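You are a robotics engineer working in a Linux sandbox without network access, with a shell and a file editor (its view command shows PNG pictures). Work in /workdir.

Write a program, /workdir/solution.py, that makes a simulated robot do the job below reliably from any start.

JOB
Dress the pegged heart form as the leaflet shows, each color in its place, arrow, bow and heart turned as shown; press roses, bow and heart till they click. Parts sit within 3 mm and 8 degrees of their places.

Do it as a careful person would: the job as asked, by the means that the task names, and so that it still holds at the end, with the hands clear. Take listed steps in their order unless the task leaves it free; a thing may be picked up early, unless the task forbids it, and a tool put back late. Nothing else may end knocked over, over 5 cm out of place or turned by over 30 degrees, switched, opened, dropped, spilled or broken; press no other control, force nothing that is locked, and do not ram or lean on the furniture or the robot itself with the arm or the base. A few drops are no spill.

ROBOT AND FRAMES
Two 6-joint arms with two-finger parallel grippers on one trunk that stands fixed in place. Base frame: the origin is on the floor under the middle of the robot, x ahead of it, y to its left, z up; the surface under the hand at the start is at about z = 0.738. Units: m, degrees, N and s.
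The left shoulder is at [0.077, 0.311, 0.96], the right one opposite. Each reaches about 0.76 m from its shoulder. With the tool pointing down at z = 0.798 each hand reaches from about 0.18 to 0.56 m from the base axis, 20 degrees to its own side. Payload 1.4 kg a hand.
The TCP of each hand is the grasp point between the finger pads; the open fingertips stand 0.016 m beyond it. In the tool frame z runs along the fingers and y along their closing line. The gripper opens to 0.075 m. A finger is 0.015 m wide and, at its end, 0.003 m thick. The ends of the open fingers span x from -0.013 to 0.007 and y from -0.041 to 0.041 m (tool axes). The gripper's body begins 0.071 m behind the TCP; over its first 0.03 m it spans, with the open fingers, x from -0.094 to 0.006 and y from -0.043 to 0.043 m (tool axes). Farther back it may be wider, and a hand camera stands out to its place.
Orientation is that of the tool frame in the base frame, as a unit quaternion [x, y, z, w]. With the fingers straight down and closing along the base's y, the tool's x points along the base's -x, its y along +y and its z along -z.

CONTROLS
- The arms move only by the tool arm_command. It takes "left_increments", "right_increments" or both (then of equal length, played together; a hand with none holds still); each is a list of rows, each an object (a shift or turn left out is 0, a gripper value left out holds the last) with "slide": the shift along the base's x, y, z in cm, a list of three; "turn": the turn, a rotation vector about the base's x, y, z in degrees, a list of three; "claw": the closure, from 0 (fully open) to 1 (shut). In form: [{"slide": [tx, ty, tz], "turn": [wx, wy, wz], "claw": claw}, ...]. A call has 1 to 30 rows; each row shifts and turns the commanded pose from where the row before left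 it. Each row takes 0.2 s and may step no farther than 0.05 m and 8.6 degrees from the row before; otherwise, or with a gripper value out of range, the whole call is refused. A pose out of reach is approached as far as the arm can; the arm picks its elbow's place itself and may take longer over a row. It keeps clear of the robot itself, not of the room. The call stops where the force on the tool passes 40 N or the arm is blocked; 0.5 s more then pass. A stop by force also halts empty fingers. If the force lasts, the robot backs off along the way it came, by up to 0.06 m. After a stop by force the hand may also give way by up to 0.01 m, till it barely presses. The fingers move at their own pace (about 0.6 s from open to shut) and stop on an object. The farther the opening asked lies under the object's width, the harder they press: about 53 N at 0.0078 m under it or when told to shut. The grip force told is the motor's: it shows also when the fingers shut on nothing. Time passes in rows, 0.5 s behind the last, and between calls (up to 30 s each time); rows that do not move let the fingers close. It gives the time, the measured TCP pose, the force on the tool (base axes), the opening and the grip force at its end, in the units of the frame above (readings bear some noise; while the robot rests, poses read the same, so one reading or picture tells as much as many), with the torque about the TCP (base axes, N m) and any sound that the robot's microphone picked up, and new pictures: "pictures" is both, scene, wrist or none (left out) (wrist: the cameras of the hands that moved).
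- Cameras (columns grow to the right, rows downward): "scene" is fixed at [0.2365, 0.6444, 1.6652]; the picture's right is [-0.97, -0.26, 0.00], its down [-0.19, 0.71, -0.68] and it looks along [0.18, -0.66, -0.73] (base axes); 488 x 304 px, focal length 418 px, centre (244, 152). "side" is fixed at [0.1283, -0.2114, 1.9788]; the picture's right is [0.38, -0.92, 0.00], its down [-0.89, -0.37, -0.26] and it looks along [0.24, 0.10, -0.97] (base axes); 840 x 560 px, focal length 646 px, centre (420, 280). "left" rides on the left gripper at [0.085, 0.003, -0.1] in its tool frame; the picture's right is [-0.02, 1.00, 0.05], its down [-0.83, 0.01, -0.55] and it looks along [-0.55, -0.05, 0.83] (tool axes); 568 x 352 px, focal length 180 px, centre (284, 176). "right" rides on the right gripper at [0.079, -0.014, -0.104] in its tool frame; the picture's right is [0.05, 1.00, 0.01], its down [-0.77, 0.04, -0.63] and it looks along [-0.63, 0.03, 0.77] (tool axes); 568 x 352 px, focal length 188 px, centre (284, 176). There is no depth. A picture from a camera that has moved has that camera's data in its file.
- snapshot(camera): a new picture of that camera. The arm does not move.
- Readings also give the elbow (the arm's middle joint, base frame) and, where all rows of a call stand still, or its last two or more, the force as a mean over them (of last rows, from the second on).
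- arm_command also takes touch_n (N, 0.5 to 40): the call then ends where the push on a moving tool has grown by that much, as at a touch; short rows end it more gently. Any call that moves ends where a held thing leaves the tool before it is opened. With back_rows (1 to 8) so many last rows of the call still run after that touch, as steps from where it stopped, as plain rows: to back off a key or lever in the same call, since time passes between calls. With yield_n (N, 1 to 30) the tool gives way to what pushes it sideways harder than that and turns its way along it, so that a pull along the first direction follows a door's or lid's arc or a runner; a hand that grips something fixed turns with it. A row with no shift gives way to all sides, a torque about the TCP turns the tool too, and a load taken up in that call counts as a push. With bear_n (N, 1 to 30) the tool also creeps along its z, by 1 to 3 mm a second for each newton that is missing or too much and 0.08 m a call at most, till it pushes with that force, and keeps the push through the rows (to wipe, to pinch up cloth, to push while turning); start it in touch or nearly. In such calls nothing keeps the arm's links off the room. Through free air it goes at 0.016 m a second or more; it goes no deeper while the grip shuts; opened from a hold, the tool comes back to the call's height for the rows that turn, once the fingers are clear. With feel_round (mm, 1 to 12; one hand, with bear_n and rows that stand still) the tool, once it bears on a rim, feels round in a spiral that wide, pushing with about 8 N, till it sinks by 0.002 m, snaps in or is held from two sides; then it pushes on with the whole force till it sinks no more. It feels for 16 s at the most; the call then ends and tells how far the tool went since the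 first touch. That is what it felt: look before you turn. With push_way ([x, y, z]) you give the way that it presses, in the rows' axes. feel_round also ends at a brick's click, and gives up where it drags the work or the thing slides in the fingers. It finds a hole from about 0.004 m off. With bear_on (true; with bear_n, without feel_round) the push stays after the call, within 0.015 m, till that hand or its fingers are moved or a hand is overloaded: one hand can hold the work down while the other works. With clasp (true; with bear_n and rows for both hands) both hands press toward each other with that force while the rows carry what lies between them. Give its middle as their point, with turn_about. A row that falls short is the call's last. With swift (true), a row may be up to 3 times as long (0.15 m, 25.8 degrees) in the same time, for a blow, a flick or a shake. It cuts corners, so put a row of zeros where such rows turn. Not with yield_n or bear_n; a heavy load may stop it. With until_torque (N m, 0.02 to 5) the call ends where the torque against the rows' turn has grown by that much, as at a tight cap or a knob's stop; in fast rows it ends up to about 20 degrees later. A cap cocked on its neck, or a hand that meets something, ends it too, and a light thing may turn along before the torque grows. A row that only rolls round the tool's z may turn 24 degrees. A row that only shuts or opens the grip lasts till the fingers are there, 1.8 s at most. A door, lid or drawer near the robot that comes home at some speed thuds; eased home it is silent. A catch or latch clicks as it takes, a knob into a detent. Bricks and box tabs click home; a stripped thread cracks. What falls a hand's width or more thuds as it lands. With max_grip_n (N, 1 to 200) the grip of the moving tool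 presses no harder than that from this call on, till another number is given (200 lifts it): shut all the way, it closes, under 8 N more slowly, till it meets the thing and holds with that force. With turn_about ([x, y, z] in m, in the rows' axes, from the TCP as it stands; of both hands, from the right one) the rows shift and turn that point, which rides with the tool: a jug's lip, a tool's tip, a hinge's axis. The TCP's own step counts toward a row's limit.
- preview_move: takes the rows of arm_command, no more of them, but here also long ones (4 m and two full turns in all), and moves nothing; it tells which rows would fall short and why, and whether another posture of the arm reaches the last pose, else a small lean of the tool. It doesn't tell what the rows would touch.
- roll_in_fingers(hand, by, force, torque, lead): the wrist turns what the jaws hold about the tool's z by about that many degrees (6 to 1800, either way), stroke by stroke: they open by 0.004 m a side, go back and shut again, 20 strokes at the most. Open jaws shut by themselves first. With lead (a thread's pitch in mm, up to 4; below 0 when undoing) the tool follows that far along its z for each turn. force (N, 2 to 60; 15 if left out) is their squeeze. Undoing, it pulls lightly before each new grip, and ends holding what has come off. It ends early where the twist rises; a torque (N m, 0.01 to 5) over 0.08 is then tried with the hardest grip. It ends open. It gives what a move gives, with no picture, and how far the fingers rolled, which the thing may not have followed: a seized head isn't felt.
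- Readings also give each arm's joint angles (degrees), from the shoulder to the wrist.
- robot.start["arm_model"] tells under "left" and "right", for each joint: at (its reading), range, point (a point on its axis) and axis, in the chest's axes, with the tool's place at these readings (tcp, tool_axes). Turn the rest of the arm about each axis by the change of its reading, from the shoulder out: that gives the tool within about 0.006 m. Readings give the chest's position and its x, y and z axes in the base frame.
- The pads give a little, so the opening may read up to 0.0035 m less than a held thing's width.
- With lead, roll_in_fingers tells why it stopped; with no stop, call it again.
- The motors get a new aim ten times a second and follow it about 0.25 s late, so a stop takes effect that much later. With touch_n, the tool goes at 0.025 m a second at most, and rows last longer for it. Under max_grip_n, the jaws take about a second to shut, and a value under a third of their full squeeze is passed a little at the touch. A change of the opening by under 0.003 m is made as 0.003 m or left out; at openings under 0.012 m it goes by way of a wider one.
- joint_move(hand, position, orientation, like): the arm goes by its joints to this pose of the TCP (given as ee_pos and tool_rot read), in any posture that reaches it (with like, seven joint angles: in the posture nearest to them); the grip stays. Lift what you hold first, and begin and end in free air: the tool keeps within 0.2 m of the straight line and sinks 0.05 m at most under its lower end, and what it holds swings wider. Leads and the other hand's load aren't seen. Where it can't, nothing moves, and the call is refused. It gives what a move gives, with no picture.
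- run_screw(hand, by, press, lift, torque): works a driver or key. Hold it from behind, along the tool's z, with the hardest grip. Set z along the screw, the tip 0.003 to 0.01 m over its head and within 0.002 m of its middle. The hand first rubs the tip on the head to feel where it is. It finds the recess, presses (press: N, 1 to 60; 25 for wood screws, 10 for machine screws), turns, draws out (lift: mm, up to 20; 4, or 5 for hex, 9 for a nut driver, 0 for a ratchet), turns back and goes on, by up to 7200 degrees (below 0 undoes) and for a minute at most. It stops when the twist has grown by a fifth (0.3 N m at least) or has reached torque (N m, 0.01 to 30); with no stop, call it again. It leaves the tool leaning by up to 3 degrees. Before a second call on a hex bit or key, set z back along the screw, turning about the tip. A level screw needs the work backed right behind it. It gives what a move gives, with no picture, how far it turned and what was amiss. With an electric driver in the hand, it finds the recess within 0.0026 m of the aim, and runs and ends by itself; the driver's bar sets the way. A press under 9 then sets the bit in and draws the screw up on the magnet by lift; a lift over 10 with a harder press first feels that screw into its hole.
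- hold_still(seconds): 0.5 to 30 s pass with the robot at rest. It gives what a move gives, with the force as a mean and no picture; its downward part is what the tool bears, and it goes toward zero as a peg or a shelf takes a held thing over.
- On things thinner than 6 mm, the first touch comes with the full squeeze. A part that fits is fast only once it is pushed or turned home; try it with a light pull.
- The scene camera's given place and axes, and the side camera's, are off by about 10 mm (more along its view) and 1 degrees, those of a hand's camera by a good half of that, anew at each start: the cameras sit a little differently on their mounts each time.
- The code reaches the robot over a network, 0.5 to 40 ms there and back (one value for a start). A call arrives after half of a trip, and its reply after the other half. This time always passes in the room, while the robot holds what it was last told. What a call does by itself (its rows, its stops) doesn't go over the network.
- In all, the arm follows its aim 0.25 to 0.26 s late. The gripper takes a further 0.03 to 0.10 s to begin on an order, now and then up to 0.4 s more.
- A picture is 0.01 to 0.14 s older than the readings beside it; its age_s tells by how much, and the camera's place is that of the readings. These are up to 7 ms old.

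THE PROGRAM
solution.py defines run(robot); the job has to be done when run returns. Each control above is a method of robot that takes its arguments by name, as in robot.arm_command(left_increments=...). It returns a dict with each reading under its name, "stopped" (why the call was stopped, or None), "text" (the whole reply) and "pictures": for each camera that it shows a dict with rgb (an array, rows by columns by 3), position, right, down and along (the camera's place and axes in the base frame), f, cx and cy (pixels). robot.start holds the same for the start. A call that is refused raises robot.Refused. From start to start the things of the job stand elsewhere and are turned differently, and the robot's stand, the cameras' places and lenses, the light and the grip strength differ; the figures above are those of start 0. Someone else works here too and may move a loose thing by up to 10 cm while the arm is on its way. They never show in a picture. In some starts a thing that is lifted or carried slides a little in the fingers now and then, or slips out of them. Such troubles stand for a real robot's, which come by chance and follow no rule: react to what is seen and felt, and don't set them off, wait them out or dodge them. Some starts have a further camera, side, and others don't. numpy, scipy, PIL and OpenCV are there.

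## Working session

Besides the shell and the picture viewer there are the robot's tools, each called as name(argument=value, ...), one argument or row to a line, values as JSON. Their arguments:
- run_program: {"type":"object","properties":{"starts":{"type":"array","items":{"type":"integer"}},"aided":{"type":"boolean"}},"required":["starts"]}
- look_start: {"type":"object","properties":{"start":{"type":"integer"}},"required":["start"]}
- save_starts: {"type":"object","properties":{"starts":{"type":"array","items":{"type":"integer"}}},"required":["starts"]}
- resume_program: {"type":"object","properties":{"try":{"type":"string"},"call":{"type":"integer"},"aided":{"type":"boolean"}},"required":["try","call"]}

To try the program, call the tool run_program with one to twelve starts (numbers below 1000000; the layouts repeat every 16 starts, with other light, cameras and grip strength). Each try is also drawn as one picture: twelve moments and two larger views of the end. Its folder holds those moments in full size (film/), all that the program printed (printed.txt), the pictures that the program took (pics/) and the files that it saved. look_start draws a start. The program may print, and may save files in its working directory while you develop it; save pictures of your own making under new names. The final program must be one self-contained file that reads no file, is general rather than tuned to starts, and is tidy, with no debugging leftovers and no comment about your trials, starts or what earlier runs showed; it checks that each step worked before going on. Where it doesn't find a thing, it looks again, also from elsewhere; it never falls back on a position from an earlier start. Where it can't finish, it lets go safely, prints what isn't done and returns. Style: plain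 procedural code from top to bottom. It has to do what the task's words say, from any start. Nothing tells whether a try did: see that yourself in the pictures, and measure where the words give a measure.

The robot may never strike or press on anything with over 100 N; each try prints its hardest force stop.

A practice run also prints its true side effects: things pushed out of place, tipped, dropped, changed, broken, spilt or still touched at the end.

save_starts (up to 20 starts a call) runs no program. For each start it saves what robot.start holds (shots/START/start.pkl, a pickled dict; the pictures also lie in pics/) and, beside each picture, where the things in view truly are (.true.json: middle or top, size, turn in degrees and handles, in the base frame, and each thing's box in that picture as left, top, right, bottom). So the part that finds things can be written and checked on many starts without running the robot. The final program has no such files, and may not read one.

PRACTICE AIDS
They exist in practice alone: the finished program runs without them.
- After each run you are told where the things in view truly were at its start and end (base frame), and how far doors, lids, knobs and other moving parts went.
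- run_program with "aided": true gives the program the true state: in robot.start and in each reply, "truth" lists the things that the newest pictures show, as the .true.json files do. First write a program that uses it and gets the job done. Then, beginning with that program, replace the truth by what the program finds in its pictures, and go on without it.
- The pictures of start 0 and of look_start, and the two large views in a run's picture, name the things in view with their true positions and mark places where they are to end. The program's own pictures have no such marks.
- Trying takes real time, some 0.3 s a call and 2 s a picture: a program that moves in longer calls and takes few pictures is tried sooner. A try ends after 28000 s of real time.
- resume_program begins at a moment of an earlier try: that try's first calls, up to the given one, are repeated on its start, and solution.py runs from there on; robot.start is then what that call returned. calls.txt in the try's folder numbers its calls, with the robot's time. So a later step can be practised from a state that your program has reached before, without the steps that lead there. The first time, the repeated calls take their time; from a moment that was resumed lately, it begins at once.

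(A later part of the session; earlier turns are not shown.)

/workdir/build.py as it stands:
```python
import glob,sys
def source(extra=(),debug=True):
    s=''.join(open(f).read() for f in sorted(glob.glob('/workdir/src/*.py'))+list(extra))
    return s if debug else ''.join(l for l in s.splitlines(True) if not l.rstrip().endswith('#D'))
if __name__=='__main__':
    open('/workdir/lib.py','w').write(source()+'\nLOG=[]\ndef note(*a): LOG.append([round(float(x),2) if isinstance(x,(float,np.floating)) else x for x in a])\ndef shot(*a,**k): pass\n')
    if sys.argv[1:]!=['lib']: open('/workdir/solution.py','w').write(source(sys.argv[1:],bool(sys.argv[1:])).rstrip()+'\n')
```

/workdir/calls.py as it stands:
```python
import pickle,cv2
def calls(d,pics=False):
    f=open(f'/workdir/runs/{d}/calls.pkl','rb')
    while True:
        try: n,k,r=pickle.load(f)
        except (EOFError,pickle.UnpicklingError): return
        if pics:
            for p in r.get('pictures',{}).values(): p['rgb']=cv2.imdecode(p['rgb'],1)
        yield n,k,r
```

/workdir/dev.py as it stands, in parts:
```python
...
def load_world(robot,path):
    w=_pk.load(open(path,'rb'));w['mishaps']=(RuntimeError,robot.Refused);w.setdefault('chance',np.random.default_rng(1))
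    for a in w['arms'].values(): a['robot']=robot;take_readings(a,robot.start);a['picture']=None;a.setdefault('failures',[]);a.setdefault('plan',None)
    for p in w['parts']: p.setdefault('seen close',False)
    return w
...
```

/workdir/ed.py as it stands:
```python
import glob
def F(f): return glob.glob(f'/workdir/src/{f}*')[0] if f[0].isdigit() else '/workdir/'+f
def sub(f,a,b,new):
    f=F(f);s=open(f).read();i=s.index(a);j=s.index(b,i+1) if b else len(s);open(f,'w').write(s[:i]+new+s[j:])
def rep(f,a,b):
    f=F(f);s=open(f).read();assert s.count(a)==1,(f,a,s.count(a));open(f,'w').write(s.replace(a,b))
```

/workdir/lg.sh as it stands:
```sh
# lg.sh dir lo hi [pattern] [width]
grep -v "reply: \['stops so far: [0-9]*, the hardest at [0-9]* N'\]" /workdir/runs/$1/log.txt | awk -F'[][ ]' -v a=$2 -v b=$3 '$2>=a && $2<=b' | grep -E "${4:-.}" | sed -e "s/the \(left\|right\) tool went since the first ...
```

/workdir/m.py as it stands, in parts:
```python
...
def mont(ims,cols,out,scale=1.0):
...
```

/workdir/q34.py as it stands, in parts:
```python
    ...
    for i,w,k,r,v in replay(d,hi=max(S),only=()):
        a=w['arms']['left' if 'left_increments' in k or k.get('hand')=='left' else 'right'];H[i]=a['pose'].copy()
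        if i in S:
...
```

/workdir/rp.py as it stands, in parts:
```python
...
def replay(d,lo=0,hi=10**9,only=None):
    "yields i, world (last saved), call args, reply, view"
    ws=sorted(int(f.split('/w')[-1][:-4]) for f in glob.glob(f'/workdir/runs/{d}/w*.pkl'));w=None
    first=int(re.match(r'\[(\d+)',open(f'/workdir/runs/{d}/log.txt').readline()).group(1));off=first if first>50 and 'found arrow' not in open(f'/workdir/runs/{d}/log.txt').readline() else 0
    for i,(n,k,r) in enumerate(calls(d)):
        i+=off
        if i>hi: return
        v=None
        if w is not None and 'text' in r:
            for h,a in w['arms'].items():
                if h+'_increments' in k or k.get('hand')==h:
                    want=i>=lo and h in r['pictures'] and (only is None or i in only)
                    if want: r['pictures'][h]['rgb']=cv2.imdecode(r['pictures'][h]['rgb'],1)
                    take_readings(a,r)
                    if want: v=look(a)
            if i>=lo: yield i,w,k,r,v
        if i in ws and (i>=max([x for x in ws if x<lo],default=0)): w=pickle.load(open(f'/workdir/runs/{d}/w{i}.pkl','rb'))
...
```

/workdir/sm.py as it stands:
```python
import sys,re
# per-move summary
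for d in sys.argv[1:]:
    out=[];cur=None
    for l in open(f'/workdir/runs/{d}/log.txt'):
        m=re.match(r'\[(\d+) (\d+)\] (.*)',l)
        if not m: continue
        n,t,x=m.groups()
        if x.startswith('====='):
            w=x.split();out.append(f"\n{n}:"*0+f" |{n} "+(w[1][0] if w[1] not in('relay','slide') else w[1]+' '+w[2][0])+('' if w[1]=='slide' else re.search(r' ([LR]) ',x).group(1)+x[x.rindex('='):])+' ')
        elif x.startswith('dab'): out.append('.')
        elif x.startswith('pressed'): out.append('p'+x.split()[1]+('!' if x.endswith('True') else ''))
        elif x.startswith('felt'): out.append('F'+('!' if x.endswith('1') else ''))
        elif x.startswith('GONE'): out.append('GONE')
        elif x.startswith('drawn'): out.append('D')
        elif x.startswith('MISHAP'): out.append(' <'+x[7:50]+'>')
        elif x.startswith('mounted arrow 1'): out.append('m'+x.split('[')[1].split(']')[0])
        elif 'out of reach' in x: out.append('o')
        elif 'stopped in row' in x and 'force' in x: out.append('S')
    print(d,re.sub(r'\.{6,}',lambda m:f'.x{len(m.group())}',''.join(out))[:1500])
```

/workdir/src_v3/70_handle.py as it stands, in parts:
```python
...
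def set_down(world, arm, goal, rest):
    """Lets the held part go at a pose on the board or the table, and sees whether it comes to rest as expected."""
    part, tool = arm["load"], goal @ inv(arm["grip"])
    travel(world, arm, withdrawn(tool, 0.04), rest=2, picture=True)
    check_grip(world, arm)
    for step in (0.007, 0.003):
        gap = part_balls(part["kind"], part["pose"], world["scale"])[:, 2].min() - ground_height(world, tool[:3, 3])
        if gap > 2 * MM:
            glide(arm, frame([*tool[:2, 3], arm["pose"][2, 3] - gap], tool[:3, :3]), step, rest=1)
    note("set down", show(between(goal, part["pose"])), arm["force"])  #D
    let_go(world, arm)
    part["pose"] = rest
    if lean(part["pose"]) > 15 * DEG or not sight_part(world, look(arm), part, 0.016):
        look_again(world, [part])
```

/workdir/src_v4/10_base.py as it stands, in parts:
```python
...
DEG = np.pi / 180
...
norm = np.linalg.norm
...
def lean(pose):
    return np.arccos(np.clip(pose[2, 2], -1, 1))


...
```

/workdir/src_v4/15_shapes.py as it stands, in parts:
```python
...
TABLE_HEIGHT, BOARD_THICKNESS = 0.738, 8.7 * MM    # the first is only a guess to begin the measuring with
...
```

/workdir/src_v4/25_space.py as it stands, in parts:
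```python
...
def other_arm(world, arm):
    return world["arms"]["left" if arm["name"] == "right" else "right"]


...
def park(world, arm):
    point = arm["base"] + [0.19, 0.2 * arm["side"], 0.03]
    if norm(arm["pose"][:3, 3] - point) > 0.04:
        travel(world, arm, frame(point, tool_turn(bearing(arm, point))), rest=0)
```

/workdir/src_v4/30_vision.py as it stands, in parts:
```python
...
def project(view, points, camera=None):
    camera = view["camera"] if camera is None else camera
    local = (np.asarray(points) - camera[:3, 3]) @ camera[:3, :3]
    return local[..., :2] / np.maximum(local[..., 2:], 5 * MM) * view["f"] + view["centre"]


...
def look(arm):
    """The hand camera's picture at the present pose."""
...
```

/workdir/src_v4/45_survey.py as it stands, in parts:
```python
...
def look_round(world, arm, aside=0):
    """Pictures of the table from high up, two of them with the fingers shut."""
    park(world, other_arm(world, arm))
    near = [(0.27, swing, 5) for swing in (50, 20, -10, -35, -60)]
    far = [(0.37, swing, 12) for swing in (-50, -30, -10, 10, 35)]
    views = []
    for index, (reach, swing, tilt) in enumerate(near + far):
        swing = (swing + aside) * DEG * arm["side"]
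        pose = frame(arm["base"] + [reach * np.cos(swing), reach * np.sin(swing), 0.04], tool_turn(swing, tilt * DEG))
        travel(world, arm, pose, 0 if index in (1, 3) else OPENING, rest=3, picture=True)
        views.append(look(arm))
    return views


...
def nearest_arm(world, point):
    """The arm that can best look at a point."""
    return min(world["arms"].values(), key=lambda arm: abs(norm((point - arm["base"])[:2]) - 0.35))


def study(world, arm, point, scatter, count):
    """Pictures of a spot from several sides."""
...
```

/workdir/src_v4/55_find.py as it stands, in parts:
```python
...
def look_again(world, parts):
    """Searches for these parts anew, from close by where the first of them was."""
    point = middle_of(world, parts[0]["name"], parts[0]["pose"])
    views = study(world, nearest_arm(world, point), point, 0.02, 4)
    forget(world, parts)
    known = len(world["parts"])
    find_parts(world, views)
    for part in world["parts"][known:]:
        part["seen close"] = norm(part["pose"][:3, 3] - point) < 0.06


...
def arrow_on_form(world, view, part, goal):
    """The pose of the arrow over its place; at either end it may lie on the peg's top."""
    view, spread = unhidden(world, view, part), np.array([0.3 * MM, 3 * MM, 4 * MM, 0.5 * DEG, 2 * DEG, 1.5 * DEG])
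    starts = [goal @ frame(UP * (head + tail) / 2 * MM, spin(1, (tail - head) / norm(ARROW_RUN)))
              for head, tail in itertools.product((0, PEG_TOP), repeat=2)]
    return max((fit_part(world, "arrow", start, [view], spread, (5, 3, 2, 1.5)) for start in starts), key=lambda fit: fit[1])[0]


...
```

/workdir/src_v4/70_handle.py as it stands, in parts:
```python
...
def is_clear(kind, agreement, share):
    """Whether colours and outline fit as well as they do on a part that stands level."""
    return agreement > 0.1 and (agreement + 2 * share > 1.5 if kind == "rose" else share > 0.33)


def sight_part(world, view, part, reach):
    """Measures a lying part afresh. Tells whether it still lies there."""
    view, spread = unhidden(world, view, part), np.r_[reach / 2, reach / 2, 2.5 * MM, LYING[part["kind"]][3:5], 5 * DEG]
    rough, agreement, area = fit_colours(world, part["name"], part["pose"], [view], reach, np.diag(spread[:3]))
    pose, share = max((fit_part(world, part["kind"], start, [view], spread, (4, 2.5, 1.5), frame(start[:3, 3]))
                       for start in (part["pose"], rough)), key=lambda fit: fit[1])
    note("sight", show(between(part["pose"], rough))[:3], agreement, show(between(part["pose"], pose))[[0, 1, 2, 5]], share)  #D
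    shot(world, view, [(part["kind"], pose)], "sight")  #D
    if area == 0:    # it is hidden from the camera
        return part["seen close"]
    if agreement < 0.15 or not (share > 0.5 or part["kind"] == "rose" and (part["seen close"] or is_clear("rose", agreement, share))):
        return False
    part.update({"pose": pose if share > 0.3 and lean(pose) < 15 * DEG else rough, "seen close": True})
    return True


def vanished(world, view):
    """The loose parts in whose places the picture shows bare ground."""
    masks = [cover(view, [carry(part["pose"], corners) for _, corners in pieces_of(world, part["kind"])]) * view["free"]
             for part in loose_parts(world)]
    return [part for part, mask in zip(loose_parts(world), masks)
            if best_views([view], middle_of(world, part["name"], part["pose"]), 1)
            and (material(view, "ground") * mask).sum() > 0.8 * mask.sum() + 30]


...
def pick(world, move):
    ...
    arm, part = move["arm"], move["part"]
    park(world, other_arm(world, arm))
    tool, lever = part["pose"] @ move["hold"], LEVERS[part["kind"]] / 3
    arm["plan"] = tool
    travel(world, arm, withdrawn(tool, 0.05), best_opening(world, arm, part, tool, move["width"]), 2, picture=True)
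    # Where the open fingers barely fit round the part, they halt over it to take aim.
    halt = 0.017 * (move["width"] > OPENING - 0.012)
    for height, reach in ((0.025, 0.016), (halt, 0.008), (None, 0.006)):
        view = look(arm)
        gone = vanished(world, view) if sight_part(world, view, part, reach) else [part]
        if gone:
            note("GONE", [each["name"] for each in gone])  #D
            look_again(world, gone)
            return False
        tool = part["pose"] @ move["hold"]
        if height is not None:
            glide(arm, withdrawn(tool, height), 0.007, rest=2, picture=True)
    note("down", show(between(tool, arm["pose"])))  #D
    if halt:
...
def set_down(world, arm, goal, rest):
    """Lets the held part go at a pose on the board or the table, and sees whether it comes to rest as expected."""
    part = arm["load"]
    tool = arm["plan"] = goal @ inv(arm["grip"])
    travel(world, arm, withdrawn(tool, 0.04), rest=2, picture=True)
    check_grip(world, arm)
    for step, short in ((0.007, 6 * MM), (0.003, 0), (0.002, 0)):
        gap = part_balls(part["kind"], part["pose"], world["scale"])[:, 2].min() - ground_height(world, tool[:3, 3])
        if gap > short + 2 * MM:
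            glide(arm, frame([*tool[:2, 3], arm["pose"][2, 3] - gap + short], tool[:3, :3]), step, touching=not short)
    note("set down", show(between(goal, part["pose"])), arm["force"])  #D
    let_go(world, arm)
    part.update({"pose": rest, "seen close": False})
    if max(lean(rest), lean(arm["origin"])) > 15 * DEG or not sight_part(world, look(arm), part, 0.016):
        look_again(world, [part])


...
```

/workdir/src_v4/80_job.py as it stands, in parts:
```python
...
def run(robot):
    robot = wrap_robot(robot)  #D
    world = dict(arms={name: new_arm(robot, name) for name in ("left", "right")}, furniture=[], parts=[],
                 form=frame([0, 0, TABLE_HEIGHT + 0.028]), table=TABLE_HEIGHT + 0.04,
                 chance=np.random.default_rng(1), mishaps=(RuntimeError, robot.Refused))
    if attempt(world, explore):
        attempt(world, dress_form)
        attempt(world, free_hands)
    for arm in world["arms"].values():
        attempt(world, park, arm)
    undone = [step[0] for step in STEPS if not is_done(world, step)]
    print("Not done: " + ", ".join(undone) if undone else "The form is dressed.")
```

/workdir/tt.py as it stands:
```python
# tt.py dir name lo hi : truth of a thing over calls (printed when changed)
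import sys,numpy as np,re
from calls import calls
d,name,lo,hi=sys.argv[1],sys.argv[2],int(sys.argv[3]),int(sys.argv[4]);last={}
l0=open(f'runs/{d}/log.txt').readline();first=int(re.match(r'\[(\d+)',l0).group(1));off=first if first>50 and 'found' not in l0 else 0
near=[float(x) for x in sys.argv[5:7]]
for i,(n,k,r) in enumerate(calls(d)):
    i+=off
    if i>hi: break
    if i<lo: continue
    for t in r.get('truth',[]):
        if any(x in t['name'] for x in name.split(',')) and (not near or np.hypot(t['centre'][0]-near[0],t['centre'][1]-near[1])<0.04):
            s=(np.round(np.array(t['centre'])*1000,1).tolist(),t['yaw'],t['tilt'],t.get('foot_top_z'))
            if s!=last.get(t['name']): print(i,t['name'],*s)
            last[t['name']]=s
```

View /workdir/runs/026_start3/film.png

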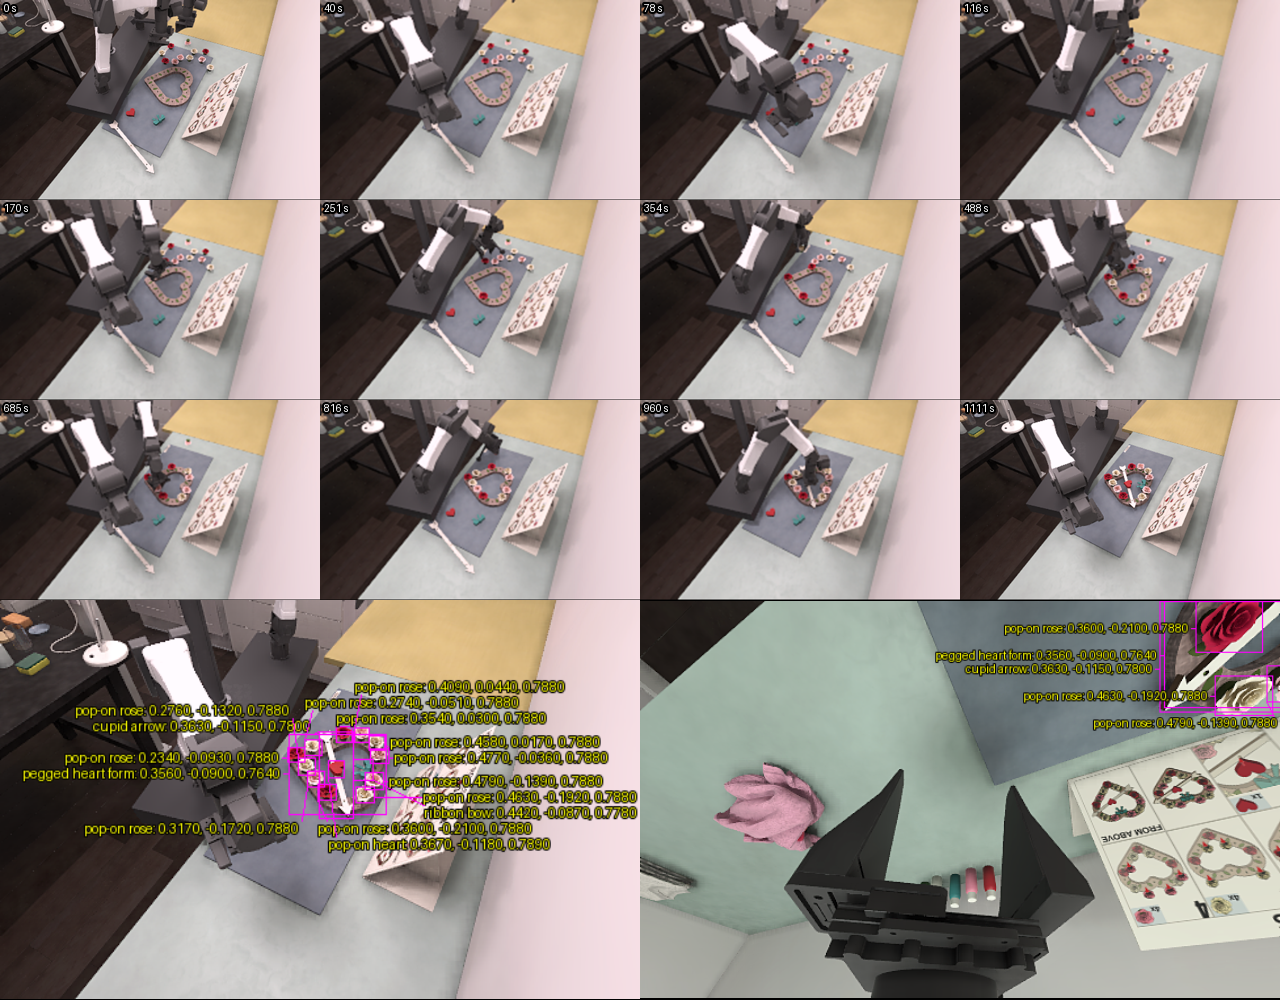

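```bash
cd /workdir && ./lg.sh 026_start1 283 330 '=====|sight|grip|GONE|found|MISHAP|set down' 150; ./lg.sh 026_start3 233 285 'grip|dab|form|LOWERED|felt|before' 130; ./lg.sh 026_start10 296 330 'reply|=====' 190 | head -4
```

```text
[283 548] ===== relay pink rose [64.03 10.66] L tilt48>48 roll3>-1 =1.3 [41.81 -2.23] 0.0
[287 566] sight [-6.79 -3.01 -1.24] 1.1925 [-8.61 -2.42 0.42 0.88] 0.6364
[288 568] sight [-0.2 -1.38 0.34] 1.077 [-0.22 -1.49 -0.04 -0.82] 0.6923
[289 570] sight [0.13 0.31 0.17] 0.9179 [-0.72 0.3 -0.38 0.2 ] 0.5495
[290 572] grip [0.29 1.95 0.56] 0.8832 [ 1.36 1.9 -0.09 -0. -0.06 0. ] 0.6027 slide 2.0944 0.0454 true tilt 2 yaw -23.0 mine 0.0
[293 577] grip [0.11 0.16 0.32] 1.1146 [ 0.55 -0.11 -0.07 -0. -0.11 0. ] 0.6622 slide 0.1122 0.0454 true tilt 2 yaw -50.0 mine 1.0
[295 580] set down [1.29 1.1 1.25 0.08 0.04 0.3 ] [ 0.5 -0.2 0.2]
[297 584] sight [ 2.06 -0.09 0.33] 1.1684 [1.04 1.35 0.78 0.96] 0.8404
[297 584] ===== pink rose [41.91 -2.09] R tilt20>20 roll8>-45 =0.6
[301 596] sight [0. 0. 0.] -0.9903 [0. 0. 0. 0.] 0.0
[301 596] GONE ['pink rose']
[309 611] found cream rose [37.09 2.65 76.15] 135 62 1.1202
[319 635] found cream rose [35.49 3.8 75.08] 0 0 0.8009
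[319 635] ===== pink rose [35.49 3.8 ] R tilt20>20 roll-2>-45 =0.6
[323 648] sight [-2.37 5.13 0.26] 0.2473 [-3.7 8.25 0.4 0.61] 0.2857
[324 650] sight [0.79 0.36 0.36] 0.2067 [6.11 3.6 0.43 2.12] 0.2292
[325 652] sight [ 1.03 -0.13 0.55] 0.1854 [ 3.64 -0.49 0.51 -1.18] 0.2095
[326 653] grip [0.46 0.99 0.45] 0.2451 [1.26 2.55 1.62 0. 0.06 0. ] 0.2619 slide 3.7294 0.0461 true tilt 67 yaw -77.0 mine 0.0
[329 661] grip [-0.21 1.7 0.07] 0.3353 [-1.38 3.35 -0.35 0. 0.03 0. ] 0.3855 slide 4.1928 0.0461 true tilt 66 yaw -165.0 mine 0.7
[329 661] MISHAP the pink rose sits askew in the fingers
[238 476] grip [-1.64 0.48 -1.32] 1.0583 [-1.69 0.06 1.42 0. 0.08 0. ] 0.3704 slide 0.187 0.0437 true tilt 0 yaw 25.0 mine 0.0
[241 485] grip [-1.25 1.14 -1. ] 1.244 [-2.98 -0.15 -0.29 -0. 0.02 0. ] 0.4146 slide 2.5497 0.0437 true tilt 1 yaw -84.0 mine 0.8
[241 485] form [ 1.57 0.97 0.21 -0.1 0.02 0.12] 0.9813
[242 487] grip [-1.21 1.14 -0.95] 1.118 [ 1.43 0.19 -1.63 0. -0.09 -0. ] 0.481 slide 0.6218 0.0437 true tilt 1 yaw -84.0 mine 0.6
[242 487] form [-0.45 -0.77 0.92 -0.34 -0.04 -0.19] 0.9836
[242 487] before [ 1.72 4.85 7.65 0.94 -0.03 0.57]
[251 500] dab [ 0. -0.] [ 1.22 -1.37 4.47] 7.5
[252 502] dab [-0.06 0.28] [ 1.2 -1.34 4.46] 7.3
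[253 504] dab [0.05 0.44] [ 0.57 -0.41 4.21] 6.0
[254 506] dab [0.2 1.06] [0.13 0.02 4.58] 4.3
[255 508] dab [-1.19 -1.14] [ 0.16 -0.02 4.58] 6.5
[256 510] dab [-1.3 -1.31] [ 0.34 -1.84 4.42] 6.5
[257 512] dab [0.9 1.8] [-2.24 1.96 3.68] 7.2
[258 515] dab [0.9 1.8] [1.56 0.27 3.65] 5.1
[259 517] dab [-1.47 -1.2 ] [1.31 0.64 3.6 ] 5.9
[260 519] dab [-1.47 -1.2 ] [-1.72 -1.13 4.08] 5.7
[261 521] dab [0.29 1.95] [-4.34 3. 3.71] 6.1
[262 523] dab [0.29 1.95] [-0.68 2.21 3.51] 5.5
[263 525] dab [1.22 2.3 ] [1.23 1.34 3.45] 6.7
[264 528] dab [-1.5 0.24] [1.11 1.52 3.56] 5.0
[265 530] dab [-1.5 0.24] [-2.38 2.54 3.69] 6.7
[266 532] dab [-1.33 -2.47] [-0.54 -2.37 3.8 ] 6.2
[268 550] felt [-0.84 -2.15 -0.1 ] 0
[270 552] grip [-0.97 1.15 -0.93] 1.168 [ 0.83 0.17 -1.27 -0. -0.01 -0. ] 0.5062 slide 0.8112 0.0437 true tilt 3 yaw -84.0 mine 4.
[270 552] form [-1.83 -0.26 -0.72 -0.14 0.04 -0.26] 0.9835
[270 552] LOWERED 0 [ 0.57 -4.46 15.14 -1.71 3.75 0.2 ] [0.1 0.5 3.8]
[271 553] grip [-1.07 0.97 -0.88] 1.1769 [-1.03 0.17 0.19 -0. 0.02 0. ] 0.4938 slide 0.5975 0.0437 true tilt 1 yaw -84.0 mine 0.9
[271 553] form [ 1.58 1.02 0.32 -0.22 0.17 0.26] 1.0
[271 553] before [-3.05 -0.43 3.97 0. 0.73 -0.13]
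[280 566] dab [ 0. -0.] [ 1.15 -3.59 3.26] 6.8
[281 568] dab [ 0. -0.] [ 1.21 -3.41 3.13] 6.6
[282 570] dab [ 0. -0.] [ 0.22 1.06 -4.53] 3.1
[296 587] ===== pink rose [22.2 8.34] R tilt35>35 roll110>-23 =4.8
[301 602] reply: ["right hand out of reach, approached as far as the arm can: row 4 (row 4: the arm would meet the robot's body; short by 0.006 m and 0.0 degrees)"]
[304 604] reply: ["right hand out of reach, approached as far as the arm can: row 1 (row 1: the arm would meet the robot's body; short by 0.003 m and 0.0 degrees)"]
[324 639] reply: ["right hand out of reach, approached as far as the arm can: row 2 (row 2: the arm would meet the robot's body; short by 0.01 m and 2.0 degrees)"]
```

```bash
cd /workdir && ./lg.sh 026_start1 309 319 'rose \[\(' 250 | sed 's/np.float64//g'; python3 tt.py 026_start1 rose 300 326 370 26 | head; rm -f v/m.png; python3 - <<'X'
from rp import *
ims=[]
for i,w,k,r,v in replay('026_start1',302,323):
    if v is None: continue
    c=project(v,np.array([.365,.03,.77]));h=45
    im=cv2.warpAffine(v['rgb'],np.array([[h/100,0,c[0]-h],[0,h/100,c[1]-h]]),(200,200),flags=cv2.INTER_CUBIC|cv2.WARP_INVERSE_MAP)[::-1,::-1].copy();ims.append(im)
    print(i,v['hand'],(v['camera'][:3,3]-[.365,.03,.77])*100)
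mont(ims,5,'v/m.png')
X
```

```text
[309 611] rose [(0, (0.41)), (30, (0.69)), (62, (1.0)), (98, (0.7)), (148, (0.34)), (180, (-0.08)), (62, (1.0))]
[319 635] rose [(0, (0.98)), (30, (0.82)), (62, (0.95)), (98, (0.54)), (148, (0.5)), (180, (0.5)), (0, (0.98)), (62, (0.96))]
303 right [ -6.95 -18.53  23.5 ]
305 right [ -0.71 -23.3   26.47]
307 right [ -1.62 -16.59  26.72]
309 right [-2.27 -3.44 24.54]
313 left [-4.36  7.83 21.4 ]
315 left [-10.5   10.38  19.07]
317 left [-13.78   6.48  18.77]
319 left [-21.01   0.85  20.02]
323 right [-7.79 -8.67 12.57]
```

View /workdir/v/m.png

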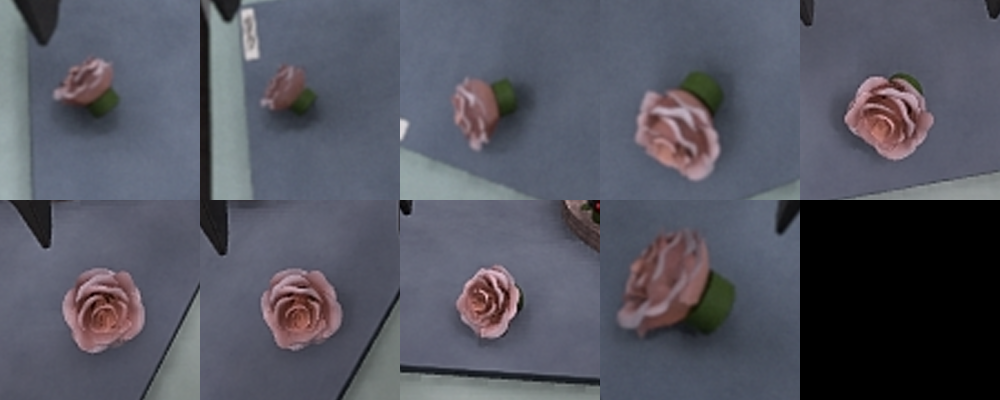

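```bash
cd /workdir && python3 - <<'X'
from rp import *
for i,w,k,r,v in replay('026_start1',295,303):
    h='left' if 'left_increments' in k or k.get('hand')=='left' else 'right'
    T=[(t['centre'],t['tilt']) for t in r['truth'] if 'rose' in t['name'] and norm(np.subtract(t['centre'][:2],[.4,.0]))<.07]
    print(i,h,round(r['t'],1),len(k.get(h+'_increments',[])),w['arms'][h]['pose'][:3,3]*100,list(r['pictures']),T)
    if i in(298,299):
        a=w['arms']['left']
        if 'left_increments' in k: print(p0+np.cumsum([x['slide'] for x in k['left_increments']],0)[:8])
    p0=w['arms']['left']['pose'][:3,3]*100
X
```

```text
295 left 580.3 4 [41.38 -1.5  78.19] [] [([0.416, -0.013, 0.769], 2)]
296 left 581.6 3 [41.39 -1.5  78.19] [] [([0.415, -0.013, 0.768], 0)]
297 left 583.6 7 [41.41 -1.53 83.22] ['left'] [([0.415, -0.013, 0.768], 0)]
298 left 584.9 0 [41.41 -1.53 83.22] [] [([0.415, -0.013, 0.768], 0)]
299 left 589.9 22 [25.26 49.95 98.97] [] [([0.415, -0.013, 0.768], 0)]
[[42.79 -0.38 84.84]
 [43.65  1.74 85.13]
 [44.77  5.28 85.64]
 [45.58  8.88 86.2 ]
 [46.04 12.47 86.8 ]
 [46.18 16.01 87.44]
 [45.99 19.47 88.12]
 [45.5  22.83 88.85]]
300 right 590.6 0 [ 25.26 -49.84  98.86] [] [([0.415, -0.013, 0.768], 0)]
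301 right 596.0 24 [41.52 -2.3  82.83] ['right'] [([0.355, 0.041, 0.768], 62)]
302 right 596.8 0 [41.5  -2.27 82.83] [] [([0.355, 0.041, 0.768], 62)]
303 right 599.5 11 [34.2  -5.97 92.27] ['right'] [([0.355, 0.041, 0.768], 62)]
```

```bash
cd /workdir && python3 - <<'X'
from ed import *
sub('70','def sight_part','''    view, spread = unhidden''','''def sight_part(world, view, part, reach, wary):
    """Measures a lying part afresh. Tells whether it still lies there; if wary, only where that is plain to see."""
''')
sub('70','''    if area == 0:''','def vanished','''    if area == 0:    # it is hidden from the camera
        return not wary
    level = lean(pose) < 15 * DEG
    if agreement < 0.15 or (part["kind"] != "rose" and share < 0.5) or (wary and level and not is_clear(part["kind"], agreement, share)):
        return False
    part["pose"] = pose if share > 0.3 and level else rough
    return True


''')
rep('70','''        view = look(arm)
        gone = vanished(world, view) if sight_part(world, view, part, reach) else [part]
''','''        view, wary = look(arm), reach > 0.01 and world["doubts"] < 2
        gone = vanished(world, view) if sight_part(world, view, part, reach, wary) else [part]
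        world["doubts"] = world["doubts"] + 1 if gone else 0
''')
rep('70','''    part.update({"pose": rest, "seen close": False})
''','''    part["pose"] = rest
''')
rep('70','sight_part(world, look(arm), part, 0.016)','sight_part(world, look(arm), part, 0.016, wary=True)')
rep('55','''    views = study(world, nearest_arm(world, point), point, 0.02, 4)
''','''    near = nearest_arm(world, point)
    views = study(world, near, point, 0.02, 4) + study(world, other_arm(world, near), point, 0.02, 2)
''')
rep('45','''    views = []
    park(world, other_arm(world, arm))
    while poses:
''','''    views = []
    while poses:
        park(world, other_arm(world, arm))
''')
rep('80','table=TABLE_HEIGHT + 0.04,','table=TABLE_HEIGHT + 0.04, doubts=0,')
rep('dev.py',"w.setdefault('chance',","w.setdefault('doubts',0);w.setdefault('chance',")
X
grep -n "seen close\|doubts" src/*.py | cut -c1-140; python3 build.py dev.py; python3 -c "import solution"; rm -f log.txt
```

```text
src/55_find.py:196:                world["parts"].append({"name": name, "kind": name.split()[-1], "pose": pose, "seen close": False})
src/55_find.py:208:        part["seen close"] = norm(part["pose"][:3, 3] - point) < 0.06
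src/70_handle.py:86:        view, wary = look(arm), reach > 0.01 and world["doubts"] < 2
src/70_handle.py:88:        world["doubts"] = world["doubts"] + 1 if gone else 0
src/80_job.py:45:    doubtful = [part for part in parts if lean(part["pose"]) > 15 * DEG and not part["seen close"]]
src/80_job.py:129:                 form=frame([0, 0, TABLE_HEIGHT + 0.028]), table=TABLE_HEIGHT + 0.04, doubts=0,
```

run_program(
  starts=[8,9,11,12,14,15],
  aided=true,
)

```text
start 8: the program ran to its end; ended at 1393 s after 678 calls; force stops 0; side effects: none; picture: runs/027_start8/film.png
truly, at the start (base frame, m): pegged heart form middle [0.491, 0.018, 0.767], turned -46.0 degrees; cupid arrow middle [0.651, -0.314, 0.763], turned 42.0 degrees; pop-on rose middle [0.325, 0.244, 0.771], turned 23.0 degrees; pop-on rose middle [0.586, 0.499, 0.762], turned 129.0 degrees; pop-on rose middle [0.191, 0.282, 0.771], turned -170.0 degrees; pop-on rose middle [0.24, 0.217, 0.771], turned -21.0 degrees; pop-on rose middle [0.308, 0.17, 0.771], turned -161.0 degrees; pop-on rose middle [0.267, 0.12, 0.771], turned -36.0 degrees; pop-on rose middle [0.437, 0.274, 0.771], turned 74.0 degrees; pop-on rose middle [0.332, 0.32, 0.771], turned -150.0 degrees; pop-on rose middle [0.322, 0.432, 0.762], turned -146.0 degrees; pop-on rose middle [0.496, 0.413, 0.762], turned -56.0 degrees; pop-on rose middle [0.255, 0.331, 0.771], turned -20.0 degrees; ribbon bow middle [0.661, -0.145, 0.761], turned -80.0 degrees; pop-on heart middle [0.473, -0.213, 0.76], turned -28.0 degrees; wreath project board middle [0.483, 0.021, 0.748], turned -60.0 degrees
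truly, at the end (base frame, m): pegged heart form middle [0.489, 0.018, 0.767], turned -47.0 degrees; cupid arrow middle [0.511, 0.004, 0.783], turned -23.0 degrees; pop-on rose middle [0.572, -0.07, 0.792], turned -21.0 degrees; pop-on rose middle [0.407, 0.107, 0.792], turned 50.0 degrees; pop-on rose middle [0.399, -0.066, 0.792], turned 164.0 degrees; pop-on rose middle [0.401, -0.008, 0.792], turned -19.0 degrees; pop-on rose middle [0.637, 0.013, 0.792], turned 154.0 degrees; pop-on rose middle [0.457, -0.068, 0.792], turned -114.0 degrees; pop-on rose middle [0.494, 0.166, 0.792], turned 73.0 degrees; pop-on rose middle [0.543, 0.139, 0.792], turned -163.0 degrees; pop-on rose middle [0.515, -0.07, 0.792], turned -131.0 degrees; pop-on rose middle [0.613, 0.064, 0.792], turned -119.0 degrees; pop-on rose middle [0.439, 0.153, 0.792], turned 85.0 degrees; ribbon bow middle [0.552, 0.078, 0.781], turned -46.0 degrees; pop-on heart middle [0.516, 0.004, 0.792], turned -24.0 degrees
Trying again: the fingers did not close on the bow
Trying again: the fingers did not close on the bow
Trying again: the fingers did not close on the bow
The form is dressed.

start 9: the program ran to its end; ended at 881 s after 444 calls; force stops 0; side effects: none; picture: runs/027_start9/film.png
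truly, at the start (base frame, m): pegged heart form middle [0.347, -0.33, 0.754], turned -99.0 degrees; cupid arrow middle [0.304, -0.731, 0.746], turned -29.0 degrees; pop-on rose middle [0.431, -0.038, 0.758], turned -77.0 degrees; pop-on rose middle [0.237, -0.109, 0.758], turned -124.0 degrees; pop-on rose middle [0.345, -0.123, 0.758], turned 39.0 degrees; pop-on rose middle [0.528, -0.129, 0.758], turned -122.0 degrees; pop-on rose middle [0.358, 0.118, 0.75], turned -83.0 degrees; pop-on rose middle [0.427, 0.05, 0.758], turned -6.0 degrees; pop-on rose middle [0.251, 0.032, 0.758], turned -141.0 degrees; pop-on rose middle [0.438, -0.155, 0.758], turned -157.0 degrees; pop-on rose middle [0.317, -0.046, 0.758], turned 70.0 degrees; pop-on rose middle [0.535, 0.01, 0.758], turned 45.0 degrees; pop-on rose middle [0.331, 0.051, 0.758], turned 96.0 degrees; ribbon bow middle [0.388, -0.537, 0.748], turned -118.0 degrees; pop-on heart middle [0.306, -0.573, 0.747], turned -85.0 degrees; wreath project board middle [0.348, -0.312, 0.735], turned -98.0 degrees
truly, at the end (base frame, m): pegged heart form middle [0.345, -0.329, 0.754], turned -99.0 degrees; cupid arrow middle [0.348, -0.355, 0.769], turned -75.0 degrees; pop-on rose middle [0.328, -0.445, 0.778], turned -139.0 degrees; pop-on rose middle [0.228, -0.311, 0.778], turned -108.0 degrees; pop-on rose middle [0.365, -0.213, 0.778], turned 22.0 degrees; pop-on rose middle [0.43, -0.446, 0.778], turned -122.0 degrees; pop-on rose middle [0.273, -0.278, 0.778], turned -85.0 degrees; pop-on rose middle [0.462, -0.244, 0.778], turned -81.0 degrees; pop-on rose middle [0.261, -0.356, 0.778], turned 83.0 degrees; pop-on rose middle [0.294, -0.401, 0.778], turned 97.0 degrees; pop-on rose middle [0.471, -0.298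, 0.778], turned -49.0 degrees; pop-on rose middle [0.419, -0.21, 0.778], turned -1.0 degrees; pop-on rose middle [0.455, -0.397, 0.778], turned 92.0 degrees; ribbon bow middle [0.427, -0.343, 0.767], turned -99.0 degrees; pop-on heart middle [0.351, -0.359, 0.778], turned -75.0 degrees; wreath project board middle [0.348, -0.312, 0.735], turned -98.0 degrees
The form is dressed.

start 11: the program ran to its end; ended at 1227 s after 588 calls; force stops 1, the hardest at 40 N; side effects: none; picture: runs/027_start11/film.png
truly, at the start (base frame, m): pegged heart form middle [0.472, -0.129, 0.766], turned -80.0 degrees; cupid arrow middle [0.588, -0.518, 0.762], turned 165.0 degrees; pop-on rose middle [0.547, 0.093, 0.77], turned -21.0 degrees; pop-on rose middle [0.479, 0.168, 0.77], turned 84.0 degrees; pop-on rose middle [0.372, 0.082, 0.77], turned -87.0 degrees; pop-on rose middle [0.231, 0.131, 0.77], turned -127.0 degrees; pop-on rose middle [0.52, 0.263, 0.77], turned -143.0 degrees; pop-on rose middle [0.413, 0.158, 0.77], turned 78.0 degrees; pop-on rose middle [0.249, 0.276, 0.761], turned 119.0 degrees; pop-on rose middle [0.35, 0.003, 0.77], turned 1.0 degrees; pop-on rose middle [0.582, 0.2, 0.761], turned -102.0 degrees; pop-on rose middle [0.333, 0.245, 0.761], turned -80.0 degrees; pop-on rose middle [0.423, 0.246, 0.77], turned 46.0 degrees; ribbon bow middle [0.592, -0.347, 0.76], turned -96.0 degrees; pop-on heart middle [0.466, -0.412, 0.758], turned 4.0 degrees; wreath project board middle [0.471, -0.146, 0.747], turned -76.0 degrees
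truly, at the end (base frame, m): pegged heart form middle [0.472, -0.129, 0.766], turned -80.0 degrees; cupid arrow middle [0.482, -0.153, 0.781], turned -56.0 degrees; pop-on rose middle [0.353, -0.15, 0.79], turned -48.0 degrees; pop-on rose middle [0.452, -0.012, 0.79], turned 106.0 degrees; pop-on rose middle [0.493, -0.246, 0.79], turned -145.0 degrees; pop-on rose middle [0.399, -0.183, 0.79], turned 112.0 degrees; pop-on rose middle [0.555, -0.009, 0.79], turned -158.0 degrees; pop-on rose middle [0.591, -0.213, 0.79], turned 61.0 degrees; pop-on rose middle [0.385, -0.104, 0.79], turned 82.0 degrees; pop-on rose middle [0.599, -0.158, 0.79], turned 18.0 degrees; pop-on rose middle [0.581, -0.058, 0.79], turned -163.0 degrees; pop-on rose middle [0.446, -0.215, 0.79], turned -175.0 degrees; pop-on rose middle [0.503, 0.009, 0.79], turned 61.0 degrees; ribbon bow middle [0.554, -0.116, 0.78], turned -80.0 degrees; pop-on heart middle [0.487, -0.156, 0.79], turned -56.0 degrees
Trying again: stopped in row 7 (left hand): the force on the tool passed its limit at 40 N (the readings are from after the stop); the commanded pose is now the measured one
The form is dressed.

start 12: the program ran to its end; ended at 1352 s after 630 calls; force stops 0; side effects: none; picture: runs/027_start12/film.png
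truly, at the start (base frame, m): pegged heart form middle [0.391, -0.303, 0.755], turned -97.0 degrees; cupid arrow middle [0.324, -0.658, 0.75], turned -9.0 degrees; pop-on rose middle [0.443, -0.123, 0.759], turned 24.0 degrees; pop-on rose middle [0.496, 0.004, 0.759], turned -156.0 degrees; pop-on rose middle [0.43, 0.154, 0.75], turned -2.0 degrees; pop-on rose middle [0.339, -0.025, 0.759], turned -148.0 degrees; pop-on rose middle [0.451, -0.048, 0.759], turned -149.0 degrees; pop-on rose middle [0.55, 0.109, 0.75], turned 136.0 degrees; pop-on rose middle [0.332, -0.08, 0.759], turned -98.0 degrees; pop-on rose middle [0.578, -0.016, 0.759], turned -106.0 degrees; pop-on rose middle [0.619, -0.094, 0.75], turned 130.0 degrees; pop-on rose middle [0.364, 0.06, 0.759], turned -15.0 degrees; pop-on rose middle [0.417, 0.019, 0.759], turned -22.0 degrees; ribbon bow middle [0.401, -0.525, 0.749], turned -123.0 degrees; pop-on heart middle [0.462, -0.593, 0.748], turned -16.0 degrees; wreath project board middle [0.384, -0.297, 0.736], turned -103.0 degrees
truly, at the end (base frame, m): pegged heart form middle [0.39, -0.303, 0.755], turned -97.0 degrees; cupid arrow middle [0.393, -0.327, 0.769], turned -73.0 degrees; pop-on rose middle [0.405, -0.19, 0.778], turned 23.0 degrees; pop-on rose middle [0.377, -0.416, 0.778], turned 144.0 degrees; pop-on rose middle [0.276, -0.289, 0.778], turned -179.0 degrees; pop-on rose middle [0.5, -0.217, 0.778], turned 107.0 degrees; pop-on rose middle [0.476, -0.413, 0.778], turned -147.0 degrees; pop-on rose middle [0.318, -0.256, 0.778], turned 60.0 degrees; pop-on rose middle [0.309, -0.332, 0.778], turned 170.0 degrees; pop-on rose middle [0.342, -0.374, 0.778], turned 163.0 degrees; pop-on rose middle [0.457, -0.185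, 0.778], turned 99.0 degrees; pop-on rose middle [0.498, -0.365, 0.778], turned 0.0 degrees; pop-on rose middle [0.51, -0.269, 0.778], turned -126.0 degrees; ribbon bow middle [0.47, -0.313, 0.767], turned -97.0 degrees; pop-on heart middle [0.396, -0.331, 0.778], turned -73.0 degrees; wreath project board middle [0.384, -0.298, 0.736], turned -103.0 degrees
The form is dressed.

start 14: the program ran to its end; ended at 825 s after 413 calls; force stops 0; side effects: none; picture: runs/027_start14/film.png
truly, at the start (base frame, m): pegged heart form middle [0.41, -0.126, 0.761], turned -90.0 degrees; cupid arrow middle [0.322, -0.494, 0.757], turned -14.0 degrees; pop-on rose middle [0.599, 0.079, 0.765], turned 141.0 degrees; pop-on rose middle [0.559, 0.013, 0.765], turned 18.0 degrees; pop-on rose middle [0.407, 0.114, 0.765], turned -35.0 degrees; pop-on rose middle [0.327, 0.145, 0.765], turned -137.0 degrees; pop-on rose middle [0.578, 0.255, 0.756], turned -14.0 degrees; pop-on rose middle [0.343, 0.245, 0.765], turned 89.0 degrees; pop-on rose middle [0.58, 0.168, 0.765], turned 160.0 degrees; pop-on rose middle [0.411, 0.281, 0.756], turned -78.0 degrees; pop-on rose middle [0.346, 0.061, 0.765], turned -157.0 degrees; pop-on rose middle [0.486, 0.269, 0.756], turned -105.0 degrees; pop-on rose middle [0.645, 0.229, 0.756], turned -93.0 degrees; ribbon bow middle [0.431, -0.386, 0.755], turned -118.0 degrees; pop-on heart middle [0.251, -0.53, 0.754], turned -127.0 degrees; wreath project board middle [0.396, -0.147, 0.742], turned -98.0 degrees
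truly, at the end (base frame, m): pegged heart form middle [0.407, -0.125, 0.761], turned -90.0 degrees; cupid arrow middle [0.414, -0.148, 0.776], turned -66.0 degrees; pop-on rose middle [0.291, -0.124, 0.784], turned 97.0 degrees; pop-on rose middle [0.408, -0.01, 0.784], turned 19.0 degrees; pop-on rose middle [0.408, -0.239, 0.784], turned -77.0 degrees; pop-on rose middle [0.507, -0.224, 0.784], turned -163.0 degrees; pop-on rose middle [0.33, -0.163, 0.784], turned -59.0 degrees; pop-on rose middle [0.33, -0.086, 0.784], turned -46.0 degrees; pop-on rose middle [0.507, -0.025, 0.784], turned 129.0 degrees; pop-on rose middle [0.461, 0.002, 0.784], turned -92.0 degrees; pop-on rose middle [0.523, -0.173, 0.784], turned -156.0 degrees; pop-on rose middle [0.523, -0.076, 0.784], turned -165.0 degrees; pop-on rose middle [0.368, -0.202, 0.784], turned -138.0 degrees; ribbon bow middle [0.489, -0.124, 0.774], turned -90.0 degrees; pop-on heart middle [0.417, -0.152, 0.784], turned -67.0 degrees
The form is dressed.

start 15: the program ran to its end; ended at 1336 s after 606 calls; force stops 0; side effects: none; picture: runs/027_start15/film.png
truly, at the start (base frame, m): pegged heart form middle [0.471, -0.181, 0.772], turned -75.0 degrees; cupid arrow middle [0.527, -0.602, 0.767], turned 135.0 degrees; pop-on rose middle [0.403, 0.214, 0.768], turned -103.0 degrees; pop-on rose middle [0.282, 0.162, 0.776], turned 29.0 degrees; pop-on rose middle [0.394, 0.147, 0.776], turned -153.0 degrees; pop-on rose middle [0.547, 0.101, 0.776], turned -150.0 degrees; pop-on rose middle [0.5, 0.232, 0.768], turned -102.0 degrees; pop-on rose middle [0.537, 0.027, 0.776], turned -167.0 degrees; pop-on rose middle [0.349, -0.018, 0.776], turned 116.0 degrees; pop-on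 rose middle [0.405, 0.045, 0.776], turned 129.0 degrees; pop-on rose middle [0.465, 0.025, 0.776], turned 162.0 degrees; pop-on rose middle [0.438, 0.104, 0.776], turned 10.0 degrees; pop-on rose middle [0.343, 0.038, 0.776], turned 38.0 degrees; ribbon bow middle [0.558, -0.412, 0.766], turned -103.0 degrees; pop-on heart middle [0.436, -0.46, 0.765], turned -171.0 degrees; wreath project board middle [0.464, -0.2, 0.753], turned -83.0 degrees
truly, at the end (base frame, m): pegged heart form middle [0.469, -0.18, 0.772], turned -75.0 degrees; cupid arrow middle [0.482, -0.203, 0.788], turned -51.0 degrees; pop-on rose middle [0.353, -0.211, 0.796], turned -152.0 degrees; pop-on rose middle [0.501, -0.295, 0.796], turned -31.0 degrees; pop-on rose middle [0.44, -0.065, 0.796], turned -152.0 degrees; pop-on rose middle [0.542, -0.054, 0.796], turned -180.0 degrees; pop-on rose middle [0.381, -0.162, 0.796], turned -180.0 degrees; pop-on rose middle [0.402, -0.24, 0.796], turned 160.0 degrees; pop-on rose middle [0.596, -0.253, 0.796], turned 76.0 degrees; pop-on rose middle [0.451, -0.268, 0.796], turned 98.0 degrees; pop-on rose middle [0.489, -0.04, 0.796], turned 114.0 degrees; pop-on rose middle [0.573, -0.1, 0.796], turned -67.0 degrees; pop-on rose middle [0.599, -0.198, 0.796], turned 66.0 degrees; ribbon bow middle [0.552, -0.158, 0.786], turned -75.0 degrees; pop-on heart middle [0.487, -0.205, 0.797], turned -51.0 degrees; wreath project board middle [0.464, -0.2, 0.753], turned -83.0 degrees
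Trying again: the arrow does not go home
The form is dressed.
```

```bash
cd /workdir; rm -rf src_v4; cp -r src src_v4; python3 sm.py 027_start8 027_start9 027_start11 027_start12 027_start14 027_start15 | sed -E 's/\|[0-9]+ [rcp][LR]=[0-3]\.[0-9] \.*p[0-9]+! //g'
```

```text
027_start8  |142 relay rL=4.3 [37.15 18.75] 0.0  |239 cL=3.0 .x16F.....p12! |373 aR=1.8 GONE |389 aR=1.4 Fm2.47 |413 bR=35.6  |413 relay bR=9.3 [33.03 19.04] 0.0  <the fingers did not close on the bow> |471 bR=35.0  |471 relay bR=10.8 [37.1  19.28] 0.0  <the fingers did not close on the bow> |533 bR=34.9  |533 relay bR=12.0 [33.46 14.11] 0.0  <the fingers did not close on the bow> |596 bR=34.6  |596 relay bR=19.4 [32.54 21.88] 0.0  |611 bL=4.5 ...p12! |639 hR=1.3 .p12.p12!
027_start9  |131 rL=4.8 .x8p19! |249 pR=1.2 .x6p12! |290 pR=1.4 GONE |356 aR=1.1 Fm1.05 |379 bR=3.8 D.x8p12! |408 hR=0.6 .x7p12!
027_start11  |196 cR=1.4 o.p12! |233 relay cL=8.5 [34.97 14.14] 94.0  |263 relay cL=2.2 [33.2  7.4] 0.0 S <stopped in row 7 (left hand): the force on > |364 relay cL=1.9 [39.77 10.51] 0.0  |499 aR=3.7 F |522 bR=11.8 .p12! |541 hR=0.8 .p12.p12.x12p12!
027_start12  |90 rR=1.0 GONE |165 relay rL=5.4 [38.91 17.88] 90.0  |195 relay rR=6.4 [ 19.61 -50.13] 0.0  |301 cL=3.7 .x16F.x28F.x40F.x19p19! |528 pR=2.4 .x7p26! |559 aR=0.6 Fm2.99 |582 bR=3.7 ..p19! |601 hR=0.9 .p12!
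027_start14  |320 aR=0.8 DFFm1.15 |359 bR=3.5 .p12! |380 hR=0.9 .p12!
027_start15  |136 rL=2.1 .x10p38.x6F.p12! |190 cR=1.3 .. |372 relay aR=12.0 [ 57.22 -55.63] 0.0  |386 aR=9.2 FFFFFFF <the arrow does not go home> |520 aR=12.1  |520 relay aR=4.6 [ 44.85 -40.04] 0.0  |534 aR=2.0 Fm0.75 |554 bR=5.6 .p12! |572 hR=2.0 .p19!
```

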